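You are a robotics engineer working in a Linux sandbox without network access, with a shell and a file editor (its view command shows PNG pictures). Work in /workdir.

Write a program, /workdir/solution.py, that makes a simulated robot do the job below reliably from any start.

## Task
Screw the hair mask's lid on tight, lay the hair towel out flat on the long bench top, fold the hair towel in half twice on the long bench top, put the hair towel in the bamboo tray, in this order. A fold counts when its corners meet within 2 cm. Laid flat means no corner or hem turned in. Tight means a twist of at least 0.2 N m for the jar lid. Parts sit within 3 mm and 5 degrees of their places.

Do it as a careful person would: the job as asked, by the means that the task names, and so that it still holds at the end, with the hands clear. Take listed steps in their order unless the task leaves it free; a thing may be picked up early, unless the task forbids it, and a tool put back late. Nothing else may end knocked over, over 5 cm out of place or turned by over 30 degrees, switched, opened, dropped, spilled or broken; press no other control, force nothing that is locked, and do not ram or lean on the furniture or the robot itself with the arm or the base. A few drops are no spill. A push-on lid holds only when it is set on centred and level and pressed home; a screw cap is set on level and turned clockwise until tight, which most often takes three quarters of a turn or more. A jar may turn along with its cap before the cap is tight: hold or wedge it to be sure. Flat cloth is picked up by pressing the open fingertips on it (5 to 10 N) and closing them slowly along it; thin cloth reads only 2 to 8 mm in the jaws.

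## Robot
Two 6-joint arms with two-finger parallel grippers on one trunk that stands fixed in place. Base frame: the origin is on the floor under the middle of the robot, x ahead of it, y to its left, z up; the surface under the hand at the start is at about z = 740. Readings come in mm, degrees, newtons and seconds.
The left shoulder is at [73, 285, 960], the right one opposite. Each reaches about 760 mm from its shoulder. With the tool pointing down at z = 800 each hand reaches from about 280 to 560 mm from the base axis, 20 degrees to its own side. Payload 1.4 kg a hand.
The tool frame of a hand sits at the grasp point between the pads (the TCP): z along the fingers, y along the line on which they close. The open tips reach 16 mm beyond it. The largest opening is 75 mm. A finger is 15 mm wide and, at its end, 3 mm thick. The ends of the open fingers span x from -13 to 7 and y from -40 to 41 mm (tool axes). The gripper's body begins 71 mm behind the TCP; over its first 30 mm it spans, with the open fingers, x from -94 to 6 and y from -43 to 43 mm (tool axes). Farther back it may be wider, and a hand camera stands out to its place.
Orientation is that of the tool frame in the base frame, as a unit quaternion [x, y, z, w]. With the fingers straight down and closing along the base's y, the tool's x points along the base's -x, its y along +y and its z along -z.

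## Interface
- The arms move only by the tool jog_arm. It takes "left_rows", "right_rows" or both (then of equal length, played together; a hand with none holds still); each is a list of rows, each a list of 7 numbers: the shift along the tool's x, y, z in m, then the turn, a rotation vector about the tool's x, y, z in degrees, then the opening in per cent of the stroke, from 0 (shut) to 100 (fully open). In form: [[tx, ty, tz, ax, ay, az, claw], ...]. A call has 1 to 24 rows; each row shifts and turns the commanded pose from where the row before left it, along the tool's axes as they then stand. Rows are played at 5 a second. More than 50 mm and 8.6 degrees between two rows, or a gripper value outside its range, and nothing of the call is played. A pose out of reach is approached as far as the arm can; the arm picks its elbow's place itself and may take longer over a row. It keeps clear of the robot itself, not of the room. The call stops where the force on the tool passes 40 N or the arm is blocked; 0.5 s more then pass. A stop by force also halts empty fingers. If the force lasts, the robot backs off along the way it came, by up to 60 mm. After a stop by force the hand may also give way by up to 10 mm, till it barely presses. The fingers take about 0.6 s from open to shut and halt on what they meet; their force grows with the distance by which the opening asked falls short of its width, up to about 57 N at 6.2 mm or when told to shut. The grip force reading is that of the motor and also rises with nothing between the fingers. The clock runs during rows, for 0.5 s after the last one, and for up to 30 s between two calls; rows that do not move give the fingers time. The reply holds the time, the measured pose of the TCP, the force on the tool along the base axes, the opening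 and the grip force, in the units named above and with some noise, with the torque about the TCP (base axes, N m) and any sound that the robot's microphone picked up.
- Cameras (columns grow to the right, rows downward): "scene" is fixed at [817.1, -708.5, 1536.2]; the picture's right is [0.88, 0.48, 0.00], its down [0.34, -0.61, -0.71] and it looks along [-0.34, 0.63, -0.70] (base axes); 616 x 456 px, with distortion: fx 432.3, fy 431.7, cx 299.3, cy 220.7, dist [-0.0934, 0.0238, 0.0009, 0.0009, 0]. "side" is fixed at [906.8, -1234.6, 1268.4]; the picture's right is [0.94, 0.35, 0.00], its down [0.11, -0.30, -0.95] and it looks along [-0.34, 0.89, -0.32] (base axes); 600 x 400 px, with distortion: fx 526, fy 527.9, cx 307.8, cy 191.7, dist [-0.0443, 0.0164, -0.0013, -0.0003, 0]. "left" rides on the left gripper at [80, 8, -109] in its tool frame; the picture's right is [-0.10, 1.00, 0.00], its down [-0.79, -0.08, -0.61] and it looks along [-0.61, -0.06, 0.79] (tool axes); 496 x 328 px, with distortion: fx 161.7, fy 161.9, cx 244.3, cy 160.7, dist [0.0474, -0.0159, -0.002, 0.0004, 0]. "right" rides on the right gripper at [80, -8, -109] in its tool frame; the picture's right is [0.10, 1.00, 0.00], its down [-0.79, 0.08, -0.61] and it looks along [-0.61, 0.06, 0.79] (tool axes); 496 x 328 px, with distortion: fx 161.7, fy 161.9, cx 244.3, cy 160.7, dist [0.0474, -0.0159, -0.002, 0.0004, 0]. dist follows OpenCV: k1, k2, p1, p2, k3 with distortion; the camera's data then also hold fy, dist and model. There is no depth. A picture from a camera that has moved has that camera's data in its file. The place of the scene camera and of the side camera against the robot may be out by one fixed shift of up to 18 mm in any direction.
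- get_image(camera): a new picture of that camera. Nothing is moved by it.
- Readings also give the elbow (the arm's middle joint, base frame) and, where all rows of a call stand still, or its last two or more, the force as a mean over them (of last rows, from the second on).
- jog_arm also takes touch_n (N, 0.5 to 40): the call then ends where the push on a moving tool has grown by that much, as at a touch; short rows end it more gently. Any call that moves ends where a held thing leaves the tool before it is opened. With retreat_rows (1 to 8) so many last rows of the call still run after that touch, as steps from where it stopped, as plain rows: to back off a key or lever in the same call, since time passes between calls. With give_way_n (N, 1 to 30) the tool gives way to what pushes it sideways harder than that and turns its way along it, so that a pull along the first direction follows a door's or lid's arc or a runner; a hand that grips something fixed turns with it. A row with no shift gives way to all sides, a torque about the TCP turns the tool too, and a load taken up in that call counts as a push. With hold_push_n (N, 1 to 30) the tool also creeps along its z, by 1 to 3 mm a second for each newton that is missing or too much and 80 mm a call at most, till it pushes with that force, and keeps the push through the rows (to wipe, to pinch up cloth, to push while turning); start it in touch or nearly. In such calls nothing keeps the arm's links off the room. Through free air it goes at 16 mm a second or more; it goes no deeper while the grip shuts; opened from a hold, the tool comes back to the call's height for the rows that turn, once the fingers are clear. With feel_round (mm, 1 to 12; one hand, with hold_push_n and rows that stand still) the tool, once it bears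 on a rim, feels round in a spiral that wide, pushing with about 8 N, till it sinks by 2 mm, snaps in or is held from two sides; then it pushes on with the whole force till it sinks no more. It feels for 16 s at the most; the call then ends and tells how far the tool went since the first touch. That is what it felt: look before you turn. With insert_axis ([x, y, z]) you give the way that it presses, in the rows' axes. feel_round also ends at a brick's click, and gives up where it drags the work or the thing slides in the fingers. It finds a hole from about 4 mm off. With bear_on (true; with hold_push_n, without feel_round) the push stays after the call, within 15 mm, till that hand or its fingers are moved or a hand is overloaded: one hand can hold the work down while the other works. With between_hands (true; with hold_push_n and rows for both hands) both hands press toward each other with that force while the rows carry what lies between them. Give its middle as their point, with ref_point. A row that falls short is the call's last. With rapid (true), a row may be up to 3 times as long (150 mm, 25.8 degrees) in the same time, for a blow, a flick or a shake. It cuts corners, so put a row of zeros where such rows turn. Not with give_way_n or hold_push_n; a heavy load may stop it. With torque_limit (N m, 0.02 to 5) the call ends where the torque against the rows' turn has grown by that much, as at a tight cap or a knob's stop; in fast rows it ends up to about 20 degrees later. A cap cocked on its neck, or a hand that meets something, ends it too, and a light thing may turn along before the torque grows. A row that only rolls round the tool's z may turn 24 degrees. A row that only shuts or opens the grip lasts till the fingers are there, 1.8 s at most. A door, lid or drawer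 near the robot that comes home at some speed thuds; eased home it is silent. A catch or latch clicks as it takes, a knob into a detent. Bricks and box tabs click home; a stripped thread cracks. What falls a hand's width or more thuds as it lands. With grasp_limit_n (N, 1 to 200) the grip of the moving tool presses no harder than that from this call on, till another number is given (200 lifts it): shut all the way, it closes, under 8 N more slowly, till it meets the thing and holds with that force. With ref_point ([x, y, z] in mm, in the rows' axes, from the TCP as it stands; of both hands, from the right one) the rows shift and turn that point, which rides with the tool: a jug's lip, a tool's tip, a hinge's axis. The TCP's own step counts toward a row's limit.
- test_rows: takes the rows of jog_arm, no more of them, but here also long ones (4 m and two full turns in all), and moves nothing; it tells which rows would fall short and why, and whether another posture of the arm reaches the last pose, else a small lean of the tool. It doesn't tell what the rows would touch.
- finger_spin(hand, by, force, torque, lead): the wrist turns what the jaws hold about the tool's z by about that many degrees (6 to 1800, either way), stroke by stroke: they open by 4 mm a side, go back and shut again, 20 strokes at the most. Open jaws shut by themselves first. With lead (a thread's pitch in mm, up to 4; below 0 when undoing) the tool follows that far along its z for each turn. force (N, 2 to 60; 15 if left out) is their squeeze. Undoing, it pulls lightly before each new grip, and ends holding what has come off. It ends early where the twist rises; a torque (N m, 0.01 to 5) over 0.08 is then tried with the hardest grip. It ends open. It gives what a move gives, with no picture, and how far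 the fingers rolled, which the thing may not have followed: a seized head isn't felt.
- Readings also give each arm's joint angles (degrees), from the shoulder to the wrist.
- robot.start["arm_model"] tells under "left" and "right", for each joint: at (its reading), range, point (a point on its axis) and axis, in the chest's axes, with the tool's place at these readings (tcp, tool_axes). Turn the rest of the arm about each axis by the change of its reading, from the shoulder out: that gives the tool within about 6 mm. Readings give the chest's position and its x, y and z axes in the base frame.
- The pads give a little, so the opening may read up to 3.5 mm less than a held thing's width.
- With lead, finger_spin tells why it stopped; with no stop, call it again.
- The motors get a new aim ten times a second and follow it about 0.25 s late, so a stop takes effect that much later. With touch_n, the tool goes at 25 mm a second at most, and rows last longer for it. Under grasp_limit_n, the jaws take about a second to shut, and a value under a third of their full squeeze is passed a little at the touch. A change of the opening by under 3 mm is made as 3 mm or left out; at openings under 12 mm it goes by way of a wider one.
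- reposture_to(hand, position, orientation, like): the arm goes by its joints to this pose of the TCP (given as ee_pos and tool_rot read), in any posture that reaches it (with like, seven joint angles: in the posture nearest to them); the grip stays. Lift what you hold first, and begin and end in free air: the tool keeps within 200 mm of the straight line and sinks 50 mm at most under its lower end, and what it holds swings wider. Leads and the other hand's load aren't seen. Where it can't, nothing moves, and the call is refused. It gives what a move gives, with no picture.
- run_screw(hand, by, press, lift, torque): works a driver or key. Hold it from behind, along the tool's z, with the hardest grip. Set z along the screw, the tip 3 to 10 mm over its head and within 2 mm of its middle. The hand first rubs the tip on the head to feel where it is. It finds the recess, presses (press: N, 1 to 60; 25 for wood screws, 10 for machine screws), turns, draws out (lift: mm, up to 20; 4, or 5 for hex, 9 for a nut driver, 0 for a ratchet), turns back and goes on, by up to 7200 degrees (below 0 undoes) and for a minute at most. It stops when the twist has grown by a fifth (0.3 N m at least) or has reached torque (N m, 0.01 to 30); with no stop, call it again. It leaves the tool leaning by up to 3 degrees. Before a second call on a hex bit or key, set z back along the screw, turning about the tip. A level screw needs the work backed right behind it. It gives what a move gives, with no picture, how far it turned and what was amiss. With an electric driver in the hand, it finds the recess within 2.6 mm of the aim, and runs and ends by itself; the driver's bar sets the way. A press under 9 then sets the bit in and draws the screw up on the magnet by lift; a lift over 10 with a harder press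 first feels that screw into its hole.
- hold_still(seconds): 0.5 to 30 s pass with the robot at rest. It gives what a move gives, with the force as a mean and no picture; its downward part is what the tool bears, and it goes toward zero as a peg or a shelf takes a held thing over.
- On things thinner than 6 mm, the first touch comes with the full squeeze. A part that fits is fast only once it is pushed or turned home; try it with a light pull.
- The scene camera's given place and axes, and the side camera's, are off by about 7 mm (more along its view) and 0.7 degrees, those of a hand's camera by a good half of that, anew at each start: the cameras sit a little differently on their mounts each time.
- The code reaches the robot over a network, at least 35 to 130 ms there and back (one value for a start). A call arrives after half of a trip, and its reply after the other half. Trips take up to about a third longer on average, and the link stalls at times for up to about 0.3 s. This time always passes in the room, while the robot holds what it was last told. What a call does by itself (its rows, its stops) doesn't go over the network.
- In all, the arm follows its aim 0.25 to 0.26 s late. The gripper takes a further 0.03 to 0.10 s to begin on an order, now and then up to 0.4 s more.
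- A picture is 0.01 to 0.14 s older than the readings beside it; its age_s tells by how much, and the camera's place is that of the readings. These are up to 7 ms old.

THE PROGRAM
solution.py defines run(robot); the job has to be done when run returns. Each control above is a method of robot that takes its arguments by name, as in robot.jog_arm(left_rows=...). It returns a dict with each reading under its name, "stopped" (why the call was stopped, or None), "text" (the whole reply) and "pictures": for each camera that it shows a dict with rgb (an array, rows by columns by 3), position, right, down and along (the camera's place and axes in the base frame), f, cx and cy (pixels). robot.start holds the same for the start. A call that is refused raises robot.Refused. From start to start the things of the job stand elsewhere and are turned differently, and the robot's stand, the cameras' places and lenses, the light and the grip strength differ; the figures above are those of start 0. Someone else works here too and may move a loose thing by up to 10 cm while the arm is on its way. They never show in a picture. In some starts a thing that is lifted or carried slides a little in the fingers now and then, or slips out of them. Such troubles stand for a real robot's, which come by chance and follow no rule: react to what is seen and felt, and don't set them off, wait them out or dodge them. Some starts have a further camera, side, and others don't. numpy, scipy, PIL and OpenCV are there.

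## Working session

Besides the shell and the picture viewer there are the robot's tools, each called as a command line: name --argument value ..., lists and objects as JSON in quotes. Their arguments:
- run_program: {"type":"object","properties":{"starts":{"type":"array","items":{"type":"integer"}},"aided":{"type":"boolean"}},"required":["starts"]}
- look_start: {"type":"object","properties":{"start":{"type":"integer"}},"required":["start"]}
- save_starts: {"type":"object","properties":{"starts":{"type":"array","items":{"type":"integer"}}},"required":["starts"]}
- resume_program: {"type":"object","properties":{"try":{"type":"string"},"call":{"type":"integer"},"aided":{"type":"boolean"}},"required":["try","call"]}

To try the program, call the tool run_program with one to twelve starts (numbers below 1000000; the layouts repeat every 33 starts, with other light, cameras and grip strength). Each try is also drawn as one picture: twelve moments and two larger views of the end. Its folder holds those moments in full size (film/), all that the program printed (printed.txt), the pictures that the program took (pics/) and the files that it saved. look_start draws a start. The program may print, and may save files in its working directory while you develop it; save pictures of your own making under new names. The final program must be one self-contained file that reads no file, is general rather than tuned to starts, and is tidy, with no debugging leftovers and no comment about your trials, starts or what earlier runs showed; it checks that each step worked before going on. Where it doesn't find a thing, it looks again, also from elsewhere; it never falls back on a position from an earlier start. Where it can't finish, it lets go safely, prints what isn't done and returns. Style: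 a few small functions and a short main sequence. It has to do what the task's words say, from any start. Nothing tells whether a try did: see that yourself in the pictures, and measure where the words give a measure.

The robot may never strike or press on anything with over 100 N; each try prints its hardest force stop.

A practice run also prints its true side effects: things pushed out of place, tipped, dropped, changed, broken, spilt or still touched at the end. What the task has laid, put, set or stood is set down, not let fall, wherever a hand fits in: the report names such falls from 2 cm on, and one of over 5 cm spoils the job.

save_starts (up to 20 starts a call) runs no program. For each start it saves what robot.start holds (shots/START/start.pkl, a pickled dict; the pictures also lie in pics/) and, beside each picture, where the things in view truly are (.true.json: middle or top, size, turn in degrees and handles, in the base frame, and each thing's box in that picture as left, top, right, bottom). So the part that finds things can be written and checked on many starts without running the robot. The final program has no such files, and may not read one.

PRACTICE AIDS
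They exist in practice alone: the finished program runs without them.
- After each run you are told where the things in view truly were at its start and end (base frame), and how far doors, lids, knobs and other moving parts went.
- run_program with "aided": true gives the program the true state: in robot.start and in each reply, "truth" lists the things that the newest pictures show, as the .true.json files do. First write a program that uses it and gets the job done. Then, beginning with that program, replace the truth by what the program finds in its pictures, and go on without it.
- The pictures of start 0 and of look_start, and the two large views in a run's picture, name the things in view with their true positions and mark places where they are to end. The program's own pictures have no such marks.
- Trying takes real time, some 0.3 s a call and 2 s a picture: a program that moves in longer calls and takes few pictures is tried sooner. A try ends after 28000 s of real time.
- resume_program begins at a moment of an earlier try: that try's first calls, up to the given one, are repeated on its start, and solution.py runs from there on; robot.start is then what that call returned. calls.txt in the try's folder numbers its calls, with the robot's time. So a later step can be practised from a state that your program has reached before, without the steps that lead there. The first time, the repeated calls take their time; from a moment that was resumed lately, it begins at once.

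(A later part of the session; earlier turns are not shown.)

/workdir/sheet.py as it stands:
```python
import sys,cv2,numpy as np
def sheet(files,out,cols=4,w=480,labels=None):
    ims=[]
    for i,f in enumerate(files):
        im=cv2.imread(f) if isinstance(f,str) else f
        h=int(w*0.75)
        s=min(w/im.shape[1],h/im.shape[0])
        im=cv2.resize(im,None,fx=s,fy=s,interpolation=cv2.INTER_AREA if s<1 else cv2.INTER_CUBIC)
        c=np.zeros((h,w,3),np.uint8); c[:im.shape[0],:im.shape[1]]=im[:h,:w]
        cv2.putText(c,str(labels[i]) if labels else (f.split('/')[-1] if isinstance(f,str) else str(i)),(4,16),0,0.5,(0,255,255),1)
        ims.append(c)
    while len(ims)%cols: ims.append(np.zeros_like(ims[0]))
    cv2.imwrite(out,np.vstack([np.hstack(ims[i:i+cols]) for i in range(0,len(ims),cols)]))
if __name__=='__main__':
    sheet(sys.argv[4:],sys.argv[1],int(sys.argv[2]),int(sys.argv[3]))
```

run_program --starts '[48,50,52,54]' --aided true

```text
start 48: the program ran to its end; ended at 617 s after 387 calls; force stops 0; side effects: none; picture: runs/078_start48/film.png
truly, at the start (base frame, mm): hair mask jar middle [346.0, -396.0, 773.0], turned 82.0 degrees; jar lid middle [397.0, -480.0, 747.0], turned -69.0 degrees; hair towel middle [619.0, -405.0, 760.0], its own corners [[562.0, -298.0, 743.0], [685.0, -320.0, 743.0], [686.0, -334.0, 762.0], [594.0, -508.0, 743.0]], 28% lying open; long bench top top [635.0, 135.0, 740.0], turned -90.0 degrees; towel basket top [464.0, 283.0, 745.0], turned -72.0 degrees; jar board middle [326.0, -295.0, 744.0], turned -94.0 degrees; bamboo tray middle [464.0, 283.0, 755.0], turned -72.0 degrees
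truly, at the end (base frame, mm): hair mask jar middle [279.0, -525.0, 768.0], turned 163.0 degrees; jar lid middle [279.0, -525.0, 792.0], turned -159.0 degrees; hair towel middle [455.0, 274.0, 757.0], its own corners [[581.0, 245.0, 754.0], [583.0, 252.0, 748.0], [550.0, 249.0, 767.0], [574.0, 242.0, 760.0]], 28% lying open; long bench top top [635.0, 135.0, 740.0], turned -90.0 degrees; towel basket top [464.0, 283.0, 745.0], turned -72.0 degrees; jar board middle [326.0, -295.0, 744.0], turned -94.0 degrees; bamboo tray middle [464.0, 283.0, 755.0], turned -72.0 degrees

start 50: the program ran to its end; ended at 445 s after 307 calls; force stops 0; side effects: none; picture: runs/078_start50/film.png
truly, at the start (base frame, mm): hair mask jar middle [343.0, -242.0, 768.0], turned -55.0 degrees; jar lid middle [318.0, -458.0, 752.0], turned -12.0 degrees; hair towel middle [469.0, -504.0, 759.0], its own corners [[413.0, -391.0, 743.0], [537.0, -418.0, 743.0], [603.0, -496.0, 752.0], [436.0, -603.0, 745.0]], 32% lying open; long bench top top [535.0, 35.0, 740.0], turned -90.0 degrees; towel basket top [343.0, 197.0, 745.0], turned -101.0 degrees; jar board middle [237.0, -419.0, 744.0], turned -66.0 degrees; bamboo tray middle [343.0, 197.0, 755.0], turned -101.0 degrees
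truly, at the end (base frame, mm): hair mask jar middle [380.0, -160.0, 768.0], turned -96.0 degrees; jar lid middle [380.0, -160.0, 793.0], turned -175.0 degrees; hair towel middle [469.0, -504.0, 759.0], its own corners [[413.0, -391.0, 743.0], [537.0, -418.0, 743.0], [603.0, -496.0, 752.0], [436.0, -603.0, 745.0]], 32% lying open; long bench top top [535.0, 35.0, 740.0], turned -90.0 degrees; towel basket top [343.0, 197.0, 745.0], turned -101.0 degrees; jar board middle [235.0, -420.0, 744.0], turned -66.0 degrees; bamboo tray middle [343.0, 197.0, 755.0], turned -101.0 degrees
Stopped, as the lid slipped out of the hand: the lid is not screwed on tight; the towel is not laid flat, folded twice and put in the tray.

start 52: the program ran to its end; ended at 657 s after 412 calls; force stops 1, the hardest at 40 N; side effects: none; picture: runs/078_start52/film.png
truly, at the start (base frame, mm): hair mask jar middle [306.0, -228.0, 773.0], turned 41.0 degrees; jar lid middle [420.0, -318.0, 752.0], turned -150.0 degrees; hair towel middle [589.0, -357.0, 758.0], its own corners [[569.0, -232.0, 743.0], [680.0, -294.0, 743.0], [719.0, -387.0, 751.0], [517.0, -439.0, 744.0]], 33% lying open; long bench top top [635.0, 135.0, 740.0], turned -90.0 degrees; towel basket top [473.0, 311.0, 745.0], turned -93.0 degrees; jar board middle [366.0, -322.0, 744.0], turned -82.0 degrees; bamboo tray middle [473.0, 311.0, 755.0], turned -93.0 degrees
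truly, at the end (base frame, mm): hair mask jar middle [278.0, -516.0, 768.0], turned 107.0 degrees; jar lid middle [278.0, -516.0, 792.0], turned 84.0 degrees; hair towel middle [462.0, 313.0, 758.0], its own corners [[557.0, 258.0, 769.0], [568.0, 252.0, 748.0], [549.0, 251.0, 751.0], [544.0, 256.0, 748.0]], 26% lying open; long bench top top [635.0, 135.0, 740.0], turned -90.0 degrees; towel basket top [473.0, 311.0, 745.0], turned -93.0 degrees; jar board middle [366.0, -321.0, 744.0], turned -82.0 degrees; bamboo tray middle [473.0, 311.0, 755.0], turned -93.0 degrees

start 54: the program ran to its end; ended at 620 s after 371 calls; force stops 0; side effects: none; picture: runs/078_start54/film.png
truly, at the start (base frame, mm): hair mask jar middle [422.0, -209.0, 773.0], turned -43.0 degrees; jar lid middle [412.0, -470.0, 747.0], turned -13.0 degrees; hair towel middle [629.0, -407.0, 760.0], its own corners [[567.0, -302.0, 743.0], [690.0, -305.0, 743.0], [684.0, -334.0, 762.0], [618.0, -558.0, 743.0]], 31% lying open; long bench top top [635.0, 135.0, 740.0], turned -90.0 degrees; towel basket top [419.0, 342.0, 745.0], turned -94.0 degrees; jar board middle [339.0, -281.0, 744.0], turned -110.0 degrees
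truly, at the end (base frame, mm): hair mask jar middle [282.0, -516.0, 768.0], turned 5.0 degrees; jar lid middle [282.0, -516.0, 792.0], turned -102.0 degrees; hair towel middle [417.0, 344.0, 757.0], its own corners [[519.0, 286.0, 748.0], [529.0, 282.0, 751.0], [520.0, 278.0, 759.0], [506.0, 289.0, 769.0]], 27% lying open; long bench top top [635.0, 135.0, 740.0], turned -90.0 degrees; towel basket top [419.0, 342.0, 745.0], turned -94.0 degrees; bamboo tray middle [419.0, 342.0, 755.0], turned -94.0 degrees; jar board middle [339.0, -281.0, 744.0], turned -110.0 degrees
```

```bash
cd /workdir; grep sway runs/078_start48/log.txt | head -50 | cut -c1-80 | tr '\n' ' '; echo; cat runs/078_start50/log.txt | grep -v sway | cut -c1-220 | head -120
```

```text
   sway left [-0.4  0.  -0.1] [0.1 0.  0.1]    sway right [ 0.1  0.1 -0.1] [0.1 0.  0. ]    sway left [-0.2  0.4 -0.3] [ 0.  0. -0.]    sway right [ 0.1 -0.2 -0.1] [0.1 0.  0. ]    sway left [-1.8  1.7 -0.3] [ 0.2 -0.1  0.1]    sway right [-0.7  0.   0.2] [0.2 0.  0.1]    sway left [-1.8 -1.4  0.1] [ 0.2  0.2 -0. ]    sway right [-0.1  0.7 -0. ] [ 0.2 -0.1  0. ]    sway left [-0.5 -0.2 -1.1] [0.  0.1 0. ]    sway right [ 0.  -0.1 -0.3] [ 0.1 -0.1  0.2]    sway left [-0.3 -0.2 -0.1] [ 0.  -0.   0.1]    sway right [ 0.1 -0.2 -0.3] [ 0.1 -0.   0.1]    sway left [-1.2 -0.7 -1.2] [0.1 0.1 0.1]    sway right [ 0.4 -0.2 -0.7] [ 0.1 -0.   0.1]    sway right [-0.2 -0.2 -0. ] [ 0.1 -0.   0.1]    sway right [-0.3 -0.  -0.2] [0.2 0.  0.1]    sway right [-0.1 -0.5  0. ] [ 0.1 -0.   0.1]    sway right [-0.1 -0.1  0.3] [0.1 0.  0.1]    sway right [-0.  -0.3  0. ] [0.2 0.  0.1]    sway right [-0.2 -0.1  0. ] [0.1 0.  0.1]    sway right [-0.4 -0.2  0.1] [0.2 0.1 0. ]    sway right [ 0.1  0.  -0.2] [0.2 0.  0. ]    sway right [ 0.1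  0.4 -0.2] [ 0.1 -0.1  0. ]    sway right [-0.1 -0.1 -0.1] [ 0.  -0.1  0. ]    sway left [ 0.   0.5 -0.2] [ 0.1 -0.1 -0.1]    sway right [ 0.  -0.2 -0. ] [0.2 0.  0.1]    sway left [-1.9 -1.3  0.2] [ 0.1  0.  -0. ]    sway right [-0.1  1.  -0.3] [ 0.2 -0.1  0.1]    sway left [-0.2  0.  -0.2] [ 0. -0. -0.]    sway right [ 0.  -0.1  0.1] [ 0.2 -0.1  0.1]    sway right [-0.1 -0.  -0.4] [0.  0.  0.1]    sway left [-0.8 -0.7 -0.1] [ 0.1  0.1 -0. ]    sway right [-1.2 -0.  -1.2] [ 0.1 -0.3  0.1]    sway left [-0.6 -0.8 -0.1] [ 0.1  0.1 -0. ]    sway left [-0.5 -0.6  0.2] [ 0.   0.1 -0. ]    sway left [-0.5 -0.8  0. ] [0.  0.1 0.1]    sway right [ 0.  -0.2 -0. ] [0.1 0.  0. ]    sway left [-0.5 -0.7 -0.2] [0.  0.1 0. ]    sway right [ 0.4 -0.  -0.1] [ 0.2 -0.   0.1]    sway left [-0.6 -0.7 -0.6] [0.1 0.  0. ]    sway right [ 0.  -0.2 -0. ] [0.2 0.  0.1]    sway left [ 0.9 -0.9  0.1] [0.  0.3 0.1]    sway right [-0.   0.3 -0.2] [0.1 0.  0.1]    sway left [-0.4 -0.4 -0.3] [0.  0.  0.1]    sway right [-0.1 -0.2 -0.1] [ 0.1 -0.   0. ]    sway left [-0.7 -1.  -0.2] [0.1 0.  0.1]    sway right [-0.3 -0.2 -0.2] [ 0.1 -0.   0.1]    sway left [-1.1 -1.1  0.1] [0.1 0.1 0. ]    sway left [-1.1 -1.2 -0. ] [ 0.1  0.1 -0. ]    sway left [-1.1 -1.2  0.1] [0.1 0.1 0. ] 
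seen jar [ 345.7 -242.1  740. ] [ 2.7 -0.1] tilt 0
gripped jar gap 54.9 obj-tip [-1.4 -0.6 13.6] tilt 0 tip [ 344.4 -242.4   14.4] miss [-1.3 -0.3 -1.6]
set jar gap 74.8 obj-tip [-0.8  0.  15.3] tilt 0 tip [ 378.8 -131.    12.7] miss [-1.2 -1.  -2.3]
seen lid [ 322.7 -457.4  741.3] [4.7 0.6] tilt 0
gripped lid gap 0.0 obj-tip [-0.3 58.7  5.8] tilt 0 tip [ 325.3 -457.7    1.2] miss [ 2.6 -0.3 -1.3]
seen lid [ 330.4 -383.   740. ] [3.4 1. ] tilt 0
seen lid [ 330.1 -383.8  740. ] [3.1 0.2] tilt 0
gripped lid gap 56.8 obj-tip [-3.9  0.8  5.6] tilt 0 tip [ 330.9 -383.8    2.4] miss [ 0.8  0.  -0.1]
lay: jar [ 381.8 -130.9  740. ] [3.8 0.1] lid [ 0.5  0.7 -2.5] [3.8 1.2]
over [79] lid-jar [ 0.  0. 43.] tilts 1 0 yaws 43.0 -37.0 jar-tip [-3.3 -0.3] tip [ 381.3 -130.7   66.7] roll 0.1 Tz 0.00 gap 56.8 
laid [82] lid-jar [ 0.  0. 29.] tilts 0 0 yaws 43.0 -37.0 jar-tip [-3.1 -1.1] tip [ 381.1 -129.9   51.6] roll -0.2 Tz 0.02 gap 75.0 
clamp [85] lid-jar [ 0.  0. 29.] tilts 0 0 yaws 43.0 -37.0 jar-tip [-3.2 -0.8] tip [ 381.2 -130.2   30.5] roll -0.3 Tz 0.03 gap 74.6 
clamp [89] lid-jar [ 0.  0. 29.] tilts 0 0 yaws 42.0 -37.0 jar-tip [-1.3  1.5] tip [ 381.3 -131.5   32.2] roll 90.0 Tz -0.01 gap 74.6 
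clamp [93] lid-jar [ 0.  0. 29.] tilts 0 0 yaws 42.0 -37.0 jar-tip [-1.4  1.1] tip [ 382.4 -131.1   31.7] roll 45.1 Tz -0.05 gap 74.8 
clamp [99] lid-jar [ 0.  0. 29.] tilts 0 0 yaws 42.0 -37.0 jar-tip [-0.5  0.8] tip [ 381.5 -130.8   31.8] roll -0.1 Tz 0.01 gap 74.6 
regrip [104] lid-jar [ 0.  0. 29.] tilts 0 0 yaws 42.0 -37.0 jar-tip [-1.5  0.4] tip [ 382.5 -130.4   52.7] roll -0.1 Tz 0.01 gap 57.0 (75.0, array([365.7, 450.7, 957.6]))
grip [104] lid-jar [ 0.  0. 29.] tilts 0 0 yaws 42.0 -37.0 jar-tip [-1.5  0.4] tip [ 382.5 -130.4   52.7] roll -0.1 Tz 0.01 gap 57.0 
turned [110] lid-jar [-1.  0. 28.] tilts 1 1 yaws -64.0 51.0 jar-tip [-0.9  1.9] tip [ 382.9 -131.9   50.2] roll -100.0 Tz -0.02 gap 57.0 
regrip [115] lid-jar [ 0.  0. 27.] tilts 0 0 yaws -65.0 50.0 jar-tip [-1.4  1.2] tip [ 382.4 -131.2   51.4] roll 95.3 Tz -0.01 gap 57.0 (75.0, array([365.7, 450.7, 957.4]))
turned [119] lid-jar [ 0.  0. 26.] tilts 0 0 yaws 87.0 46.0 jar-tip [-0.8  0.1] tip [ 380.8 -132.1   50.1] roll -99.9 Tz -0.05 gap 57.0 
regrip [124] lid-jar [ 0.  0. 26.] tilts 0 0 yaws 87.0 46.0 jar-tip [-2.3 -1.6] tip [ 382.3 -130.4   49.5] roll 10.1 Tz 0.04 gap 56.4 (75.0, array([365.6, 450.5, 957.3]))
   STOP 126 stopped in row 8 (right hand): the held thing left the tool; the commanded pose 
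up [129] lid-jar [ 0.  0. 26.] tilts 0 0 yaws 80.0 40.0 jar-tip [ 8.2 13. ] tip [ 369.8 -150.   205.2] roll 10.0 Tz -0.02 gap 0.0 
TROUBLE 129 the lid slipped out of the hand
    [129 t168 r225] towel (413,-391,3) (537,-418,3) (603,-496,12) (436,-603,5) 0.32 top 52.0
seen closed jar [ 382.  -135.8  740. ] [4.  1.2] tilt 0
seen closed jar [ 382.3 -138.   740. ] [ 4.3 -1. ] tilt 0
clamp [169] lid-jar [ 0.  0. 26.] tilts 0 0 yaws 80.0 39.0 jar-tip [0.6 1.6] tip [ 378.4 -140.6   28.3] roll -0.0 Tz 0.02 gap 75.0 
clamp [175] lid-jar [ 0.  0. 26.] tilts 0 0 yaws 80.0 39.0 jar-tip [-1.9  0.2] tip [ 381.9 -138.2   32.2] roll 89.8 Tz -0.01 gap 75.0 
clamp [181] lid-jar [ 0.  0. 26.] tilts 0 0 yaws 79.0 39.0 jar-tip [-1.1  0.9] tip [ 382.1 -138.9   30.8] roll 45.4 Tz -0.01 gap 74.6 
clamp [187] lid-jar [ 0.  0. 26.] tilts 0 0 yaws 79.0 39.0 jar-tip [-2.2 -0.8] tip [ 383.2 -137.2   33.6] roll -0.2 Tz 0.00 gap 74.6 
regrip [191] lid-jar [ 0.  0. 26.] tilts 0 0 yaws 79.0 39.0 jar-tip [-2.  -0.9] tip [ 383.  -137.1   52.7] roll 0.2 Tz -0.04 gap 56.6 (75.0, array([371.9, 447.5, 951.5]))
grip [191] lid-jar [ 0.  0. 26.] tilts 0 0 yaws 79.0 39.0 jar-tip [-2.  -0.9] tip [ 383.  -137.1   52.7] roll 0.2 Tz -0.04 gap 56.6 
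turned [197] lid-jar [ 0.  0. 25.] tilts 1 1 yaws -27.0 49.0 jar-tip [-0.5  0.8] tip [ 382.5 -139.8   50.6] roll -99.9 Tz 0.07 gap 56.6 
regrip [203] lid-jar [ 0.  0. 25.] tilts 0 0 yaws -27.0 49.0 jar-tip [ 1.1 -1.8] tip [ 381.9 -137.2   51. ] roll 95.4 Tz -0.02 gap 56.4 (75.0, array([371.5, 447.5, 951. ]))
turned [207] lid-jar [ 0.  0. 25.] tilts 0 0 yaws 126.0 -155.0 jar-tip [-2.6  3.4] tip [ 376.6 -128.4   51. ] roll -99.7 Tz 0.09 gap 56.4 
regrip [214] lid-jar [-1.  0. 25.] tilts 0 0 yaws 144.0 -137.0 jar-tip [-18.8 -14. ] tip [ 384.8 -137.    51.5] roll 10.2 Tz -0.01 gap 48.5 (75.0, array([371.2, 447.4, 950.9]))
TROUBLE 214 the lid fell off the jar
    [214 t299 r365] towel (413,-391,3) (537,-418,3) (603,-496,12) (436,-603,5) 0.32 top 52.0
seen closed jar [ 369.1 -151.   740. ] [ 3.1 -0. ] tilt 0
seen closed jar [ 369.1 -150.7  740. ] [3.1 0.3] tilt 0
clamp [251] lid-jar [ 0.  0. 25.] tilts 0 0 yaws 144.0 -138.0 jar-tip [-2.1  0.6] tip [ 368.1 -151.6   30.5] roll -0.1 Tz 0.00 gap 75.0 
clamp [258] lid-jar [ 0.  0. 25.] tilts 0 0 yaws 144.0 -137.0 jar-tip [-1.1  0.2] tip [ 367.1 -151.2   30.4] roll 89.8 Tz 0.00 gap 74.8 
clamp [264] lid-jar [ 0.  0. 25.] tilts 0 0 yaws 144.0 -137.0 jar-tip [-2.6 -0.1] tip [ 370.6 -150.9   32.4] roll 45.1 Tz 0.00 gap 75.0 
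clamp [271] lid-jar [ 0.  0. 25.] tilts 0 0 yaws 145.0 -137.0 jar-tip [-1.3 -0.8] tip [ 369.3 -149.2   32.2] roll 0.2 Tz -0.02 gap 74.8 
regrip [277] lid-jar [ 0.  0. 25.] tilts 0 0 yaws 145.0 -137.0 jar-tip [0.2 0.4] tip [ 367.8 -150.4   52.1] roll -0.1 Tz -0.03 gap 56.8 (75.0, array([365.7, 450.9, 957.7]))
grip [277] lid-jar [ 0.  0. 25.] tilts 0 0 yaws 145.0 -137.0 jar-tip [0.2 0.4] tip [ 367.8 -150.4   52.1] roll -0.1 Tz -0.03 gap 56.8 
turned [283] lid-jar [ 0.  0. 25.] tilts 0 0 yaws 39.0 117.0 jar-tip [-1.7 -1.7] tip [ 363.7 -151.3   51.6] roll -99.4 Tz 0.02 gap 56.8 
regrip [288] lid-jar [ 0.  0. 25.] tilts 0 0 yaws 42.0 121.0 jar-tip [-1.3  1. ] tip [ 369.3 -151.    50.6] roll 95.2 Tz -0.04 gap 56.8 (75.0, array([365.7, 450.6, 957. ]))
turned [292] lid-jar [ 0.  1. 25.] tilts 0 0 yaws -165.0 -86.0 jar-tip [-2.2  0.6] tip [ 364.2 -146.6   51. ] roll -99.3 Tz 0.03 gap 56.8 
regrip [299] lid-jar [ 0.  0. 25.] tilts 0 0 yaws -165.0 -87.0 jar-tip [-3.3 -1.4] tip [ 370.3 -149.6   51.3] roll 10.0 Tz -0.02 gap 56.4 (75.0, array([365.5, 450.6, 956.7]))
   STOP 301 stopped in row 11 (right hand): the held thing left the tool; the commanded pose
up [303] lid-jar [ 0.  0. 25.] tilts 0 0 yaws -175.0 -96.0 jar-tip [ 9.4 -9.7] tip [ 370.6 -150.3  206.7] roll 10.1 Tz -0.04 gap 0.0 
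TROUBLE 303 the lid slipped out of the hand
    [303 t434 r522] towel (413,-391,3) (537,-418,3) (603,-496,12) (436,-603,5) 0.32 top 52.0
END 307 t 445
```

```bash
cd /workdir; for s in 48 52 54; do echo == $s; sed -n '/^FLAT/,$p' runs/078_start$s/log.txt | grep -v sway | cut -c1-170; done
```

```text
== 48
FLAT 267
  first left -122 140 hem 210
   edges -122 135
  touch left miss 2.8
   edges -122 135
  touch left miss -1.8
pinch [('left', 4.5, 2)]
   edges -108 119
  after left skew -8
    tried [289] (131,210,3) (-99,226,9) (-137,-208,3) (123,-209,3) top 16.0 tips [  9. 202.   0.   4.] [   2. -207.   42.   41.]
  first right -136 132 hem -213
   edges -136 132
  touch right miss -0.8
pinch [('right', 5.6, 0)]
   edges -117 121
  after right skew -2
    tried [298] (131,210,3) (-100,224,9) (-117,-211,3) (109,-222,3) top 18.0 tips [ 10. 202.   0.   4.] [   3. -198.    4.    6.]
    pinched [298] (131,210,3) (-100,224,9) (-117,-211,3) (109,-222,3) top 18.0 tips [ 10. 202.   0.   4.] [   3. -198.    4.    6.]
    up [299] (165,164,27) (142,172,20) (35,-245,28) (43,-248,28) top 157.0 tips [135. 157. 140.   4.] [  32. -231.  145.    5.]
    over [305] (59,193,9) (57,194,3) (-68,-221,7) (-62,-223,13) top 28.0 tips [-68. 215.  13.   4.] [-170. -180.   17.    5.]
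  strip end left -79 54 hem 213 width 134
  strip end right -77 61 hem -220 width 138
    the first fold [310] (60,216,9) (58,216,3) (44,-217,7) (51,-217,13) top 18.0 tips [ 11. 179. 143.  22.] [  18. -192.  151.   22.]
    PAIRS 01 2 23 7 | 03 433 12 433 | all 433 open 0.52
FOLD1 310
  end right -71 68 hem -217
    touch [315] (71,218,9) (69,219,3) (49,-214,7) (56,-214,13) top 18.0 tips [  18. -206.    6.   60.]
    down [316] (71,218,9) (69,219,3) (49,-214,7) (56,-214,13) top 18.0 tips [  17. -206.    5.   60.]
   STOP 320 stopped in row 6 (right hand): the held thing left the tool; the commanded pose 
    straddled [322] (73,206,10) (71,208,3) (36,-192,18) (28,-194,43) top 43.0 tips [  18. -184.    7.    8.]
  plan right tilt 2 drag 80 inside 50
  dest -43 93 hem 212
    up [325] (85,209,10) (81,210,3) (35,35,144) (27,43,169) top 169.0 tips [ 15.  33. 132.   7.]
  dest -41 96 hem 211
    up [327] (85,209,10) (81,210,3) (61,104,103) (55,113,127) top 127.0 tips [ 44. 100.  93.   7.]
    over [328] (85,210,10) (82,211,3) (64,170,34) (56,179,57) top 57.0 tips [ 49. 167.  22.   7.]
CHECK after the second fold [149.3 241.3] dent 17 at [-4.2  1.5] -1.9
    after the second fold [332] (53,111,9) (50,114,3) (37,84,23) (47,113,15) top 36.0 tips [-21.  -5. 191.  50.]
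    PAIRS 01 4 23 31 | 03 6 12 33 | all 33 open 0.28
  end left -88 53 hem 108
    touch [341] (54,111,9) (50,114,3) (40,85,24) (48,113,15) top 35.0 tips [-25.  90.   5.  75.]
    down [342] (54,111,9) (50,114,3) (39,86,24) (48,113,15) top 35.0 tips [-25.  91.   2.  75.]
    straddled [347] (35,106,8) (30,107,3) (36,77,34) (36,97,18) top 41.0 tips [-26.  61.   6.  12.]
    up [348] (32,61,210) (26,61,198) (36,30,236) (37,47,225) top 245.0 tips [-29.  17. 213.  11.]
  bench way [-50.  90.] [34, 30, 30, 30, 30, 30, 30, 30, 30]
    over [354] (52,98,13) (45,99,3) (55,68,45) (56,84,31) top 54.0 tips [-5. 57. 18. 11.]
CHECK on the bench [149.6 234.4] dent 17 at [ -6.1 -12. ] 0.0
    on the bench [358] (59,108,7) (48,113,3) (53,81,27) (57,105,13) top 42.0 tips [-18.  14. 187.  70.]
    PAIRS 01 12 23 25 | 03 4 12 33 | all 33 open 0.27
FOLD2 358
tray err [-10.4   1.1  -1.2] was [-0.6  1.7 -0.1]
  end left -68 77 hem 113
    touch [368] (64,120,7) (54,125,3) (57,92,28) (62,117,14) top 40.0 tips [-10.  93.   4.  75.]
    down [369] (64,120,7) (54,124,3) (57,92,28) (62,117,14) top 40.0 tips [-10.  94.   3.  75.]
    straddled [374] (54,109,11) (45,111,3) (57,82,39) (57,100,21) top 53.0 tips [-10.  65.   9.  12.]
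    up [375] (57,66,215) (50,64,200) (61,38,243) (61,56,225) top 254.0 tips [ -7.  22. 218.  12.]
tray err [-9.5 -1.9 -0. ] was [-10.4   1.1  -1.2]
    over [382] (52,93,31) (48,92,8) (56,58,52) (64,77,43) top 64.0 tips [-5. 49. 19. 11.]
tray err [-8.4  1.9 -0.5] was [-9.5 -1.9 -0. ]
CHECK in the tray [152.2 233.8] dent 14 at [8.3 2.6] -2.0
    in the tray [386] (73,109,14) (67,113,8) (60,81,27) (74,102,20) top 42.0 tips [  3.   2. 191.  70.]
    PAIRS 01 7 23 25 | 03 8 12 33 | all 33 open 0.28
TRAY 386
END 387 t 616
== 52
FLAT 308
  first left -141 131 hem 210
   edges -142 132
  touch left miss 0.6
pinch [('left', 4.5, 1)]
   edges -124 117
  after left skew -3
    tried [317] (-132,-216,3) (134,-215,7) (111,223,3) (-119,220,7) top 17.0 tips [ -2. 199.   6.   4.] [   3. -207.   48.   41.]
  first right -134 130 hem -218
   edges -134 125
  touch right miss -0.5
pinch [('right', 5.1, 1)]
   edges -117 115
  after right skew -2
    tried [329] (-114,-218,3) (121,-217,7) (112,222,3) (-120,219,8) top 17.0 tips [ -2. 199.   6.   4.] [  -0. -203.   -3.    5.]
    pinched [329] (-114,-218,3) (121,-217,7) (112,222,3) (-120,219,8) top 17.0 tips [ -2. 199.   6.   4.] [  -0. -203.   -3.    5.]
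    up [330] (60,-240,29) (67,-241,30) (147,188,29) (130,190,25) top 158.0 tips [122. 173. 149.   4.] [  52. -224.  152.    4.]
    over [333] (-40,-222,3) (-33,-221,12) (36,211,8) (33,210,3) top 22.0 tips [-84. 212.  16.   4.] [-154. -189.   16.    3.]
  strip end left -75 63 hem 217 width 137
  strip end right -71 61 hem -213 width 131
    the first fold [338] (54,-215,3) (62,-214,12) (53,223,8) (51,222,3) top 23.0 tips [ 12. 179. 150.  22.] [  17. -193.  156.   22.]
    PAIRS 01 8 23 3 | 03 437 12 437 | all 438 open 0.51
FOLD1 338
  end right -63 70 hem -219
    touch [344] (59,-217,3) (67,-216,12) (56,221,8) (53,220,3) top 23.0 tips [  23. -208.   10.   60.]
    down [345] (57,-216,3) (65,-215,13) (56,221,8) (53,220,3) top 23.0 tips [  20. -207.   -1.   59.]
    straddled [350] (55,-194,7) (57,-204,16) (59,214,8) (57,213,3) top 35.0 tips [  19. -186.    4.    8.]
  plan right tilt 6 drag 80 inside 50
  dest -61 72 hem 216
    up [353] (55,18,138) (56,12,152) (71,208,8) (68,207,3) top 163.0 tips [ 20.  30. 137.   7.]
  dest -65 69 hem 218
    up [355] (65,88,103) (67,84,117) (71,208,8) (68,207,3) top 127.0 tips [ 27. 103. 100.   7.]
    over [360] (61,159,20) (62,155,33) (69,210,9) (66,208,3) top 47.0 tips [ 22. 173.  16.   7.]
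CHECK after the second fold [148.9 231.7] dent 12 at [9.6 1.9] 2.7
    after the second fold [364] (64,92,25) (70,108,16) (66,101,8) (64,99,3) top 33.0 tips
    PAIRS 01 17 23 3 | 03 7 12 8 | all 17 open 0.28
  end left -67 85 hem 100
    touch [370] (60,86,27) (65,102,16) (61,96,8) (59,95,3) top 35.0 tips [ 1. 76. 12. 75.]
    down [371] (59,87,27) (66,103,16) (61,96,8) (59,95,3) top 35.0 tips [ 1. 76.  9. 74.]
    straddled [376] (63,71,55) (63,78,19) (60,69,14) (56,64,8) top 55.0 tips [ 4. 48. 15. 12.]
    up [377] (61,33,269) (61,40,233) (57,32,228) (54,27,221) top 269.0 tips [  1.  11. 231.  12.]
  bench way [-25.  90.] [34, 30, 30, 30, 30, 30, 30, 30, 30]
    over [380] (60,76,60) (60,84,24) (57,75,20) (54,70,13) top 60.0 tips [ 1. 56. 20. 12.]
CHECK on the bench [148. 234.] dent 17 at [  6.2 -12.4] 2.1
    on the bench [384] (61,98,23) (60,112,8) (55,107,6) (53,99,3) top 39.0 tips [-11.  15. 198.  70.]
    PAIRS 01 14 23 8 | 03 8 12 7 | all 14 open 0.27
FOLD2 384
tray err [-0.2  2.3  0.1] was [3.4 0.5 0.2]
  end left -69 82 hem 118
    touch [392] (59,107,27) (57,122,9) (53,118,6) (51,111,3) top 42.0 tips [-0. 92.  9. 75.]
    down [393] (58,106,27) (57,122,9) (53,118,6) (51,111,3) top 43.0 tips [ 1. 93.  8. 75.]
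    straddled [398] (55,90,57) (57,89,14) (54,79,9) (49,75,4) top 59.0 tips [ 2. 64. 12. 12.]
    up [399] (52,53,273) (53,53,230) (51,43,225) (46,38,220) top 274.0 tips [ -1.  28. 229.  12.]
tray err [-12.9  -0.9   1. ] was [-0.2  2.3  0.1]
    over [407] (47,66,74) (57,76,33) (51,70,20) (45,69,13) top 74.0 tips [-0. 57. 24. 11.]
tray err [0.3 3.2 0. ] was [-12.9  -0.9   1. ]
CHECK in the tray [154.3 227.3] dent 16 at [-3.3 11.7] 3.4
    in the tray [411] (49,99,29) (54,110,8) (56,91,11) (51,86,8) top 40.0 tips [ -1.   4. 197.  70.]
    PAIRS 01 13 23 7 | 03 13 12 19 | all 24 open 0.26
TRAY 411
END 412 t 657
== 54
FLAT 240
  first left -122 132 hem 212
   edges -119 128
  touch left miss 10.3
   edges -118 128
  touch left miss -3.8
   edges -119 128
  touch left miss 0.4
pinch [('left', 3.2, 2)]
   edges -100 126
  after left skew -5
    tried [271] (-91,222,3) (137,210,3) (133,-220,7) (-129,-212,4) top 16.0 tips [ 16. 206.  -6.   3.] [   2. -204.   37.   41.]
  first right -133 131 hem -213
   edges -131 128
  touch right miss -2.0
pinch [('right', 3.8, 0)]
   edges -114 116
  after right skew -6
    tried [279] (-91,220,3) (138,210,3) (117,-226,7) (-111,-215,4) top 18.0 tips [ 16. 206.  -6.   3.] [   4. -198.    3.    4.]
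    pinched [279] (-91,220,3) (138,210,3) (117,-226,7) (-111,-215,4) top 18.0 tips [ 16. 206.  -6.   3.] [   4. -198.    3.    4.]
    up [280] (98,199,15) (126,193,21) (115,-235,33) (55,-231,23) top 152.0 tips [101. 195. 130.   3.] [  68. -213.  140.    4.]
    over [286] (16,215,3) (18,212,8) (-25,-220,13) (-31,-218,3) top 25.0 tips [-104.  220.   12.    3.] [-138. -198.   15.    4.]
  strip end left -85 48 hem 219 width 132
  strip end right -83 52 hem -214 width 136
    the first fold [291] (53,220,3) (54,218,8) (49,-217,13) (43,-215,3) top 17.0 tips [ 14. 178. 134.  22.] [  10. -187.  149.   22.]
    PAIRS 01 3 23 7 | 03 435 12 435 | all 437 open 0.52
FOLD1 291
  end right -71 66 hem -218
    touch [296] (70,217,3) (72,214,8) (63,-220,12) (56,-218,3) top 17.0 tips [  16. -206.    6.   60.]
    down [297] (70,217,3) (72,214,8) (63,-220,12) (56,-218,3) top 17.0 tips [  15. -206.    4.   60.]
    straddled [302] (72,204,3) (74,201,8) (57,-199,17) (46,-203,6) top 33.0 tips [  15. -185.    7.    5.]
  plan right tilt 4 drag 120 inside 51
  dest -61 72 hem 213
    up [305] (68,211,3) (70,207,8) (58,26,143) (41,14,127) top 157.0 tips [ 15.  33. 131.   5.]
  dest -62 72 hem 213
    up [307] (68,211,3) (70,207,8) (68,97,107) (51,83,91) top 120.0 tips [ 24. 103.  94.   5.]
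    over [310] (69,213,3) (71,210,9) (67,164,34) (52,152,25) top 53.0 tips [ 23. 169.  22.   5.]
CHECK after the second fold [143.8 230.9] dent 14 at [4.4 2.9] -0.7
    after the second fold [314] (64,109,3) (66,107,8) (64,107,17) (53,86,23) top 42.0 tips [ -6.  -2. 199.  50.]
    PAIRS 01 3 23 24 | 03 25 12 2 | all 25 open 0.27
  end left -82 55 hem 102
    touch [323] (58,106,3) (61,104,8) (58,103,16) (47,83,28) top 35.0 tips [-24.  87.   3.  75.]
    down [324] (58,106,3) (61,104,8) (58,103,16) (47,83,28) top 35.0 tips [-24.  87.  -0.  75.]
    straddled [329] (38,101,3) (43,101,10) (54,92,39) (43,74,40) top 47.0 tips [-25.  55.   7.  12.]
    up [330] (43,59,192) (50,60,204) (60,49,230) (52,27,229) top 235.0 tips [-17.  11. 208.  12.]
  bench way [-25.  90.] [35, 30, 30, 30, 30, 30, 30, 30, 30]
    over [336] (58,101,4) (61,105,14) (71,96,44) (60,80,46) top 50.0 tips [-4. 61. 15. 12.]
CHECK on the bench [143.1 233.5] dent 17 at [ 2.6 -8.8] 0.8
    on the bench [340] (66,111,3) (70,113,8) (73,107,15) (63,90,29) top 42.0 tips [-13.  18. 179.  70.]
    PAIRS 01 4 23 20 | 03 21 12 7 | all 24 open 0.26
FOLD2 340
tray err [-13.6   8.7   1.4] was [-8.8  2.4 -0.1]
  end left -66 73 hem 112
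    touch [350] (64,119,3) (68,121,8) (71,115,17) (58,99,30) top 38.0 tips [-6. 96.  3. 75.]
    down [351] (64,119,3) (68,122,8) (71,115,17) (58,98,30) top 37.0 tips [-7. 95.  1. 75.]
   STOP 354 stopped in row 5 (left hand): the held thing left the tool; the commanded pose i
    straddled [357] (56,99,3) (57,106,15) (68,98,37) (55,87,50) top 50.0 tips [-2. 61.  8. 11.]
    up [358] (60,55,211) (61,63,225) (70,56,247) (56,44,258) top 258.0 tips [ -1.  19. 222.  10.]
tray err [-5.6 10.   0.9] was [-13.6   8.7   1.4]
    over [366] (52,95,19) (51,101,36) (62,87,61) (45,77,66) top 66.0 tips [-2. 56. 22. 10.]
tray err [-10.    8.6   1.2] was [-5.6 10.   0.9]
CHECK in the tray [140. 228.] dent 6 at [1.8 4.1] 3.1
    in the tray [370] (60,109,8) (64,119,11) (68,110,19) (58,96,29) top 48.0 tips [ -1.  10. 200.  70.]
    PAIRS 01 11 23 18 | 03 13 12 10 | all 24 open 0.27
TRAY 370
END 371 t 620
```

```bash
cd /workdir; ls runs/078_start48/pics | tail -12; ls runs/078_start54/pics | tail -9; cat dev/sheet.py; ls runs/078_start48/film
```

```text
378_left.json
378_left.png
403_left.json
403_left.png
405_left.json
405_left.png
407_left.json
407_left.png
423_left.json
423_left.png
432_left.json
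432_left.png
384_left.png
386_left.json
386_left.png
388_left.json
388_left.png
406_left.json
406_left.png
415_left.json
415_left.png
import sys,cv2,numpy as np,glob
# sheet.py RUN cols num num ... -> /tmp/s.png
d=glob.glob('/workdir/runs/%s*'%sys.argv[1])[0]; cols=int(sys.argv[2]); ims=[]
for n in sys.argv[3:]:
    f=glob.glob('%s/pics/%03d_*.png'%(d,int(n)))[0]; im=cv2.resize(cv2.imread(f),(496,328))
    cv2.putText(im,f.split('/')[-1][:-4],(4,14),0,0.5,(0,255,255),1); ims.append(im)
while len(ims)%cols: ims.append(0*ims[0])
cv2.imwrite('/tmp/s.png',np.vstack([np.hstack(ims[i:i+cols]) for i in range(0,len(ims),cols)]))
00_0s.png
01_25s.png
02_61s.png
03_85s.png
04_109s.png
05_137s.png
06_197s.png
07_248s.png
08_303s.png
09_380s.png
10_537s.png
11_617s.png
```

```bash
cd /workdir; ls runs/078_start48/pics/*.png | tail -14 | xargs -n1 basename | tr '\n' ' '; python - <<'E'
import cv2,glob,numpy as np
ims=[]
for s,k in((48,[-7,-6,-5,-4,-3,-1]),(54,[-7,-6,-5,-4,-3,-1])):
    fs=sorted(glob.glob('runs/078_start%d/pics/*.png'%s))
    for i in k:
        im=cv2.imread(fs[i]); cv2.putText(im,'%d '%s+fs[i].split('/')[-1],(4,14),0,0.5,(0,255,255),1); ims.append(im)
cv2.imwrite('/tmp/s.png',np.vstack([np.hstack(ims[i:i+3]) for i in range(0,12,3)]))
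E
```

```text
335_right.png 339_right.png 351_left.png 352_right.png 355_right.png 368_right.png 370_right.png 375_right.png 378_left.png 403_left.png 405_left.png 407_left.png 423_left.png 432_left.png 
```

View /tmp/s.png

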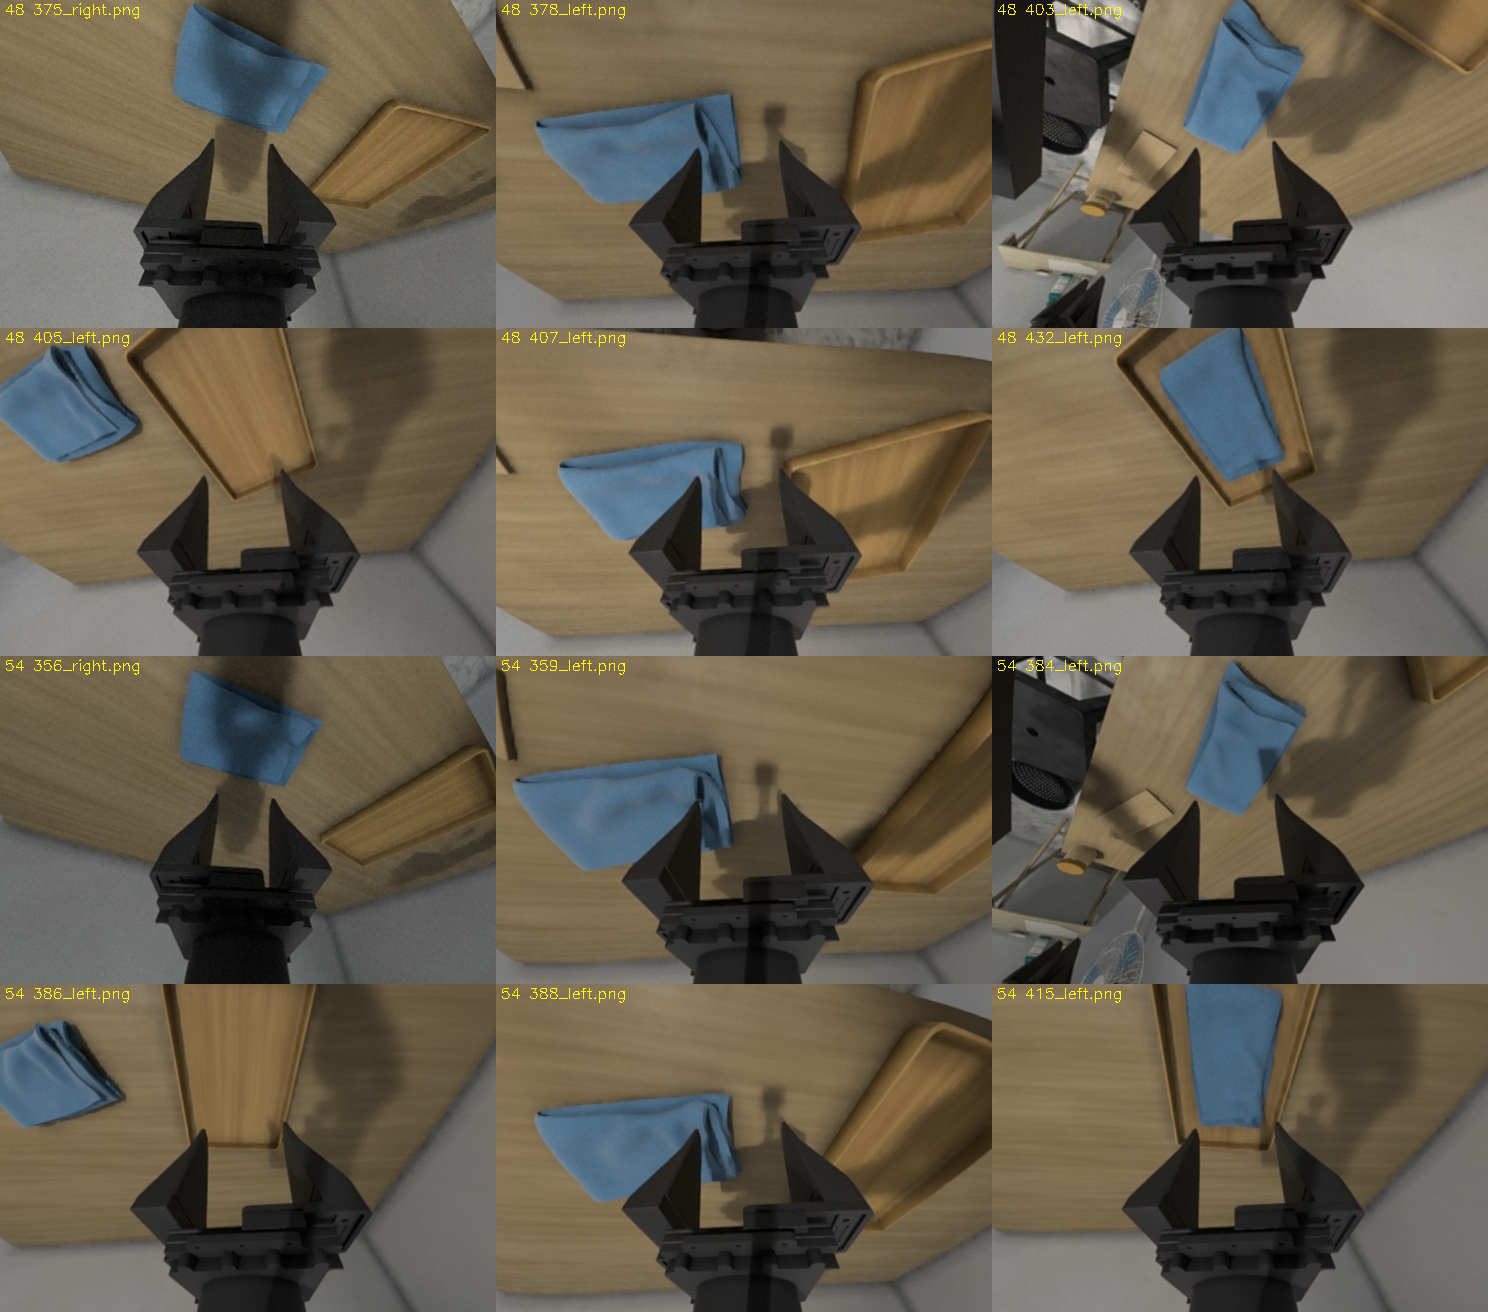

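```bash
cd /workdir; cat dev/mkcache.py; ls shots dev/cache; grep -n "FOLD1\|^FLAT" runs/078*/log.txt runs/063*/log.txt; sed -n '305,312p' runs/078_start48/calls.txt; sed -n '336,340p' runs/078_start52/calls.txt;  sed -n '289,293p' runs/078_start54/calls.txt; grep -h -A1 "after the second fold \[" runs/063*/log.txt | cut -c1-150
```

```text
"""mkcache.py RUN START...: calibration cache from a run's first pictures (needs shots/START)"""
from ld import *
import tw
def make(run,st):
    d='/workdir/runs/%03d_start%d'%(run,st)
    room=Room(type('R',(),dict(start=pickle.load(open('/workdir/shots/%d/start.pkl'%st,'rb'))))())
    fs=[f for f in sorted(glob.glob(d+'/pics/*.png'),key=lambda f:int(f.split('/')[-1].split('_')[0])) if not f.split('/')[-1].startswith('000')]
    room.tour=lambda views:[load(room,f) for f in fs[:12+len(room.cameras)]]
    room.survey()
    D=dict(off={a.name:a.offset for a in room.body.arms},cam={n:(c.error,c.wood,c.light) for n,c in room.cameras.items()})
    for k in('bench','tray','board','heap'): s=getattr(room,k); D[k]=(s.centre,s.yaw,s.size,s.height)
    pickle.dump(D,open('/workdir/dev/cache/%d.pkl'%st,'wb')); print(st,D['off'],D['cam']['right'],D['cam']['left'])
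for st in sys.argv[2:]: make(int(sys.argv[1]),int(st))
dev/cache:
13.pkl
14.pkl
15.pkl
16.pkl
23.pkl
24.pkl
28.pkl
32.pkl
40.pkl
41.pkl
42.pkl
44.pkl
47.pkl
5.pkl
7.pkl
9.pkl
sites.pkl

shots:
0
1
10
11
12
13
14
15
16
17
18
19
2
20
21
22
23
24
25
26
27
28
29
3
30
31
32
33
34
35
36
37
38
39
4
40
41
42
44
45
47
5
6
7
8
9
runs/078_start48/log.txt:113:FLAT 267
runs/078_start48/log.txt:146:FOLD1 310
runs/078_start52/log.txt:135:FLAT 308
runs/078_start52/log.txt:165:FOLD1 338
runs/078_start54/log.txt:103:FLAT 240
runs/078_start54/log.txt:139:FOLD1 291
runs/063_start40/log.txt:65:FLAT 235
runs/063_start40/log.txt:77:FOLD1 261
runs/063_start40/log.txt:161:FLAT 489
runs/063_start40/log.txt:172:FOLD1 513
runs/063_start41/log.txt:68:FLAT 261
runs/063_start41/log.txt:80:FOLD1 296
runs/063_start41/log.txt:152:FLAT 494
runs/063_start41/log.txt:204:FLAT 665
runs/063_start41/log.txt:255:FLAT 835
runs/063_start41/log.txt:268:FOLD1 869
runs/063_start42/log.txt:118:FLAT 443
runs/063_start42/log.txt:130:FOLD1 478
runs/063_start42/log.txt:197:FLAT 670
runs/063_start42/log.txt:216:FOLD1 718
runs/063_start42/log.txt:324:FLAT 1021
runs/063_start42/log.txt:335:FOLD1 1045
runs/063_start42/log.txt:430:FLAT 1342
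runs/063_start42/log.txt:448:FOLD1 1394
runs/063_start44/log.txt:78:FLAT 285
runs/063_start44/log.txt:89:FOLD1 308
runs/063_start47/log.txt:64:FLAT 262
runs/063_start47/log.txt:76:FOLD1 289
runs/063_start47/log.txt:141:FLAT 463
runs/063_start47/log.txt:153:FOLD1 494
305 468.2 s jog_arm
306 474.6 s jog_arm
307 475.9 s jog_arm
308 480.0 s jog_arm
309 480.1 s get_image
310 480.2 s get_image
311 483.5 s jog_arm
312 485.1 s jog_arm
336 524.3 s jog_arm
337 524.3 s get_image
338 524.4 s get_image
339 527.7 s jog_arm
340 529.3 s jog_arm
289 484.9 s jog_arm
290 485.1 s get_image
291 485.2 s get_image
292 488.3 s jog_arm
293 489.9 s jog_arm
CHECK after the second fold [144.5 236.4] dent 16 at [6.3 3.2] 3.3
    after the second fold [289] (58,111,3) (65,107,7) (64,113,17) (62,90,27) top 41.0 tips [-12.  -3. 195.  50.]
    PAIRS 01 8 23 24 | 03 22 12 7 | all 24 open 0.26
--
CHECK after the second fold [144.2 236. ] dent 14 at [2.3 6.8] 2.0
    after the second fold [534] (61,109,3) (64,107,7) (67,115,15) (66,101,21) top 34.0 tips [ -7.  -4. 198.  50.]
    PAIRS 01 4 23 14 | 03 9 12 9 | all 14 open 0.27
--
CHECK after the second fold [151.7 234.1] dent 14 at [ 5.8 14.1] -0.3
    after the second fold [319] (74,100,28) (53,117,17) (67,102,8) (65,108,3) top 39.0 tips [  1.  -0. 199.  50.]
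    PAIRS 01 27 23 7 | 03 13 12 21 | all 27 open 0.27
--
CHECK after the second fold [149.3 244.2] dent 19 at [ 6.4 12.9] 3.5
    after the second fold [896] (66,108,11) (75,116,3) (60,90,22) (39,116,14) top 39.0 tips [  1.  -1. 192.  50.]
    PAIRS 01 12 23 33 | 03 27 12 30 | all 36 open 0.28
--
CHECK after the second fold [172.2 255.4] dent 24 at [40.  15.3] 6.3
    after the second fold [507] (17,110,27) (48,123,17) (40,117,4) (45,101,3) top 38.0 tips [-24.  -5. 188.  50.]
    PAIRS 01 33 23 16 | 03 29 12 10 | all 33 open 0.28
--
CHECK after the second fold [227.3 315.3] dent 53 at [104.5  52.5] 8.4
    after the second fold [750] (31,102,7) (27,104,3) (69,114,3) (43,131,5) top 33.0 tips
    PAIRS 01 5 23 31 | 03 31 12 43 | all 43 open 0.31
--
CHECK after the second fold [159.3 252.2] dent 26 at [36.6 11.2] -0.1
    after the second fold [1073] (51,111,15) (32,71,45) (43,107,3) (53,94,8) top 47.0 tips [-23.  -5. 195.  50.]
    PAIRS 01 45 23 16 | 03 17 12 37 | all 45 open 0.26
--
CHECK after the second fold [185.3 285.2] dent 46 at [79.9 48. ] 2.6
    after the second fold [1426] (50,132,7) (39,122,21) (46,108,3) (45,110,9) top 41.0 tips [-19.  -6. 192.  50.]
    PAIRS 01 15 23 2 | 03 22 12 16 | all 24 open 0.28
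--
CHECK after the second fold [145.8 235.1] dent 10 at [ 4.8 -0.6] 1.2
    after the second fold [334] (67,103,8) (66,94,3) (57,103,20) (58,108,13) top 36.0 tips [-19. -11. 199.  50.]
    PAIRS 01 9 23 5 | 03 10 12 13 | all 16 open 0.27
--
CHECK after the second fold [145.9 235.2] dent 14 at [2.3 5.3] 0.7
    after the second fold [317] (58,111,3) (61,109,8) (58,118,14) (51,103,22) top 45.0 tips [-19.  -6. 197.  50.]
    PAIRS 01 3 23 16 | 03 10 12 9 | all 16 open 0.27
--
CHECK after the second fold [144.9 238. ] dent 14 at [2.9 1.1] 1.1
    after the second fold [521] (55,111,3) (60,108,11) (56,115,19) (55,87,25) top 39.0 tips
    PAIRS 01 5 23 28 | 03 24 12 8 | all 28 open 0.26
```

save_starts --starts '[48,50,52,54]'

```text
shots/48: start.pkl, pics/000_scene.true.json, pics/000_right.true.json, pics/000_left.true.json, pics/000_side.true.json
shots/50: start.pkl, pics/000_scene.true.json, pics/000_right.true.json, pics/000_left.true.json, pics/000_side.true.json
shots/52: start.pkl, pics/000_scene.true.json, pics/000_right.true.json, pics/000_left.true.json, pics/000_side.true.json
shots/54: start.pkl, pics/000_scene.true.json, pics/000_right.true.json, pics/000_left.true.json, pics/000_side.true.json
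```

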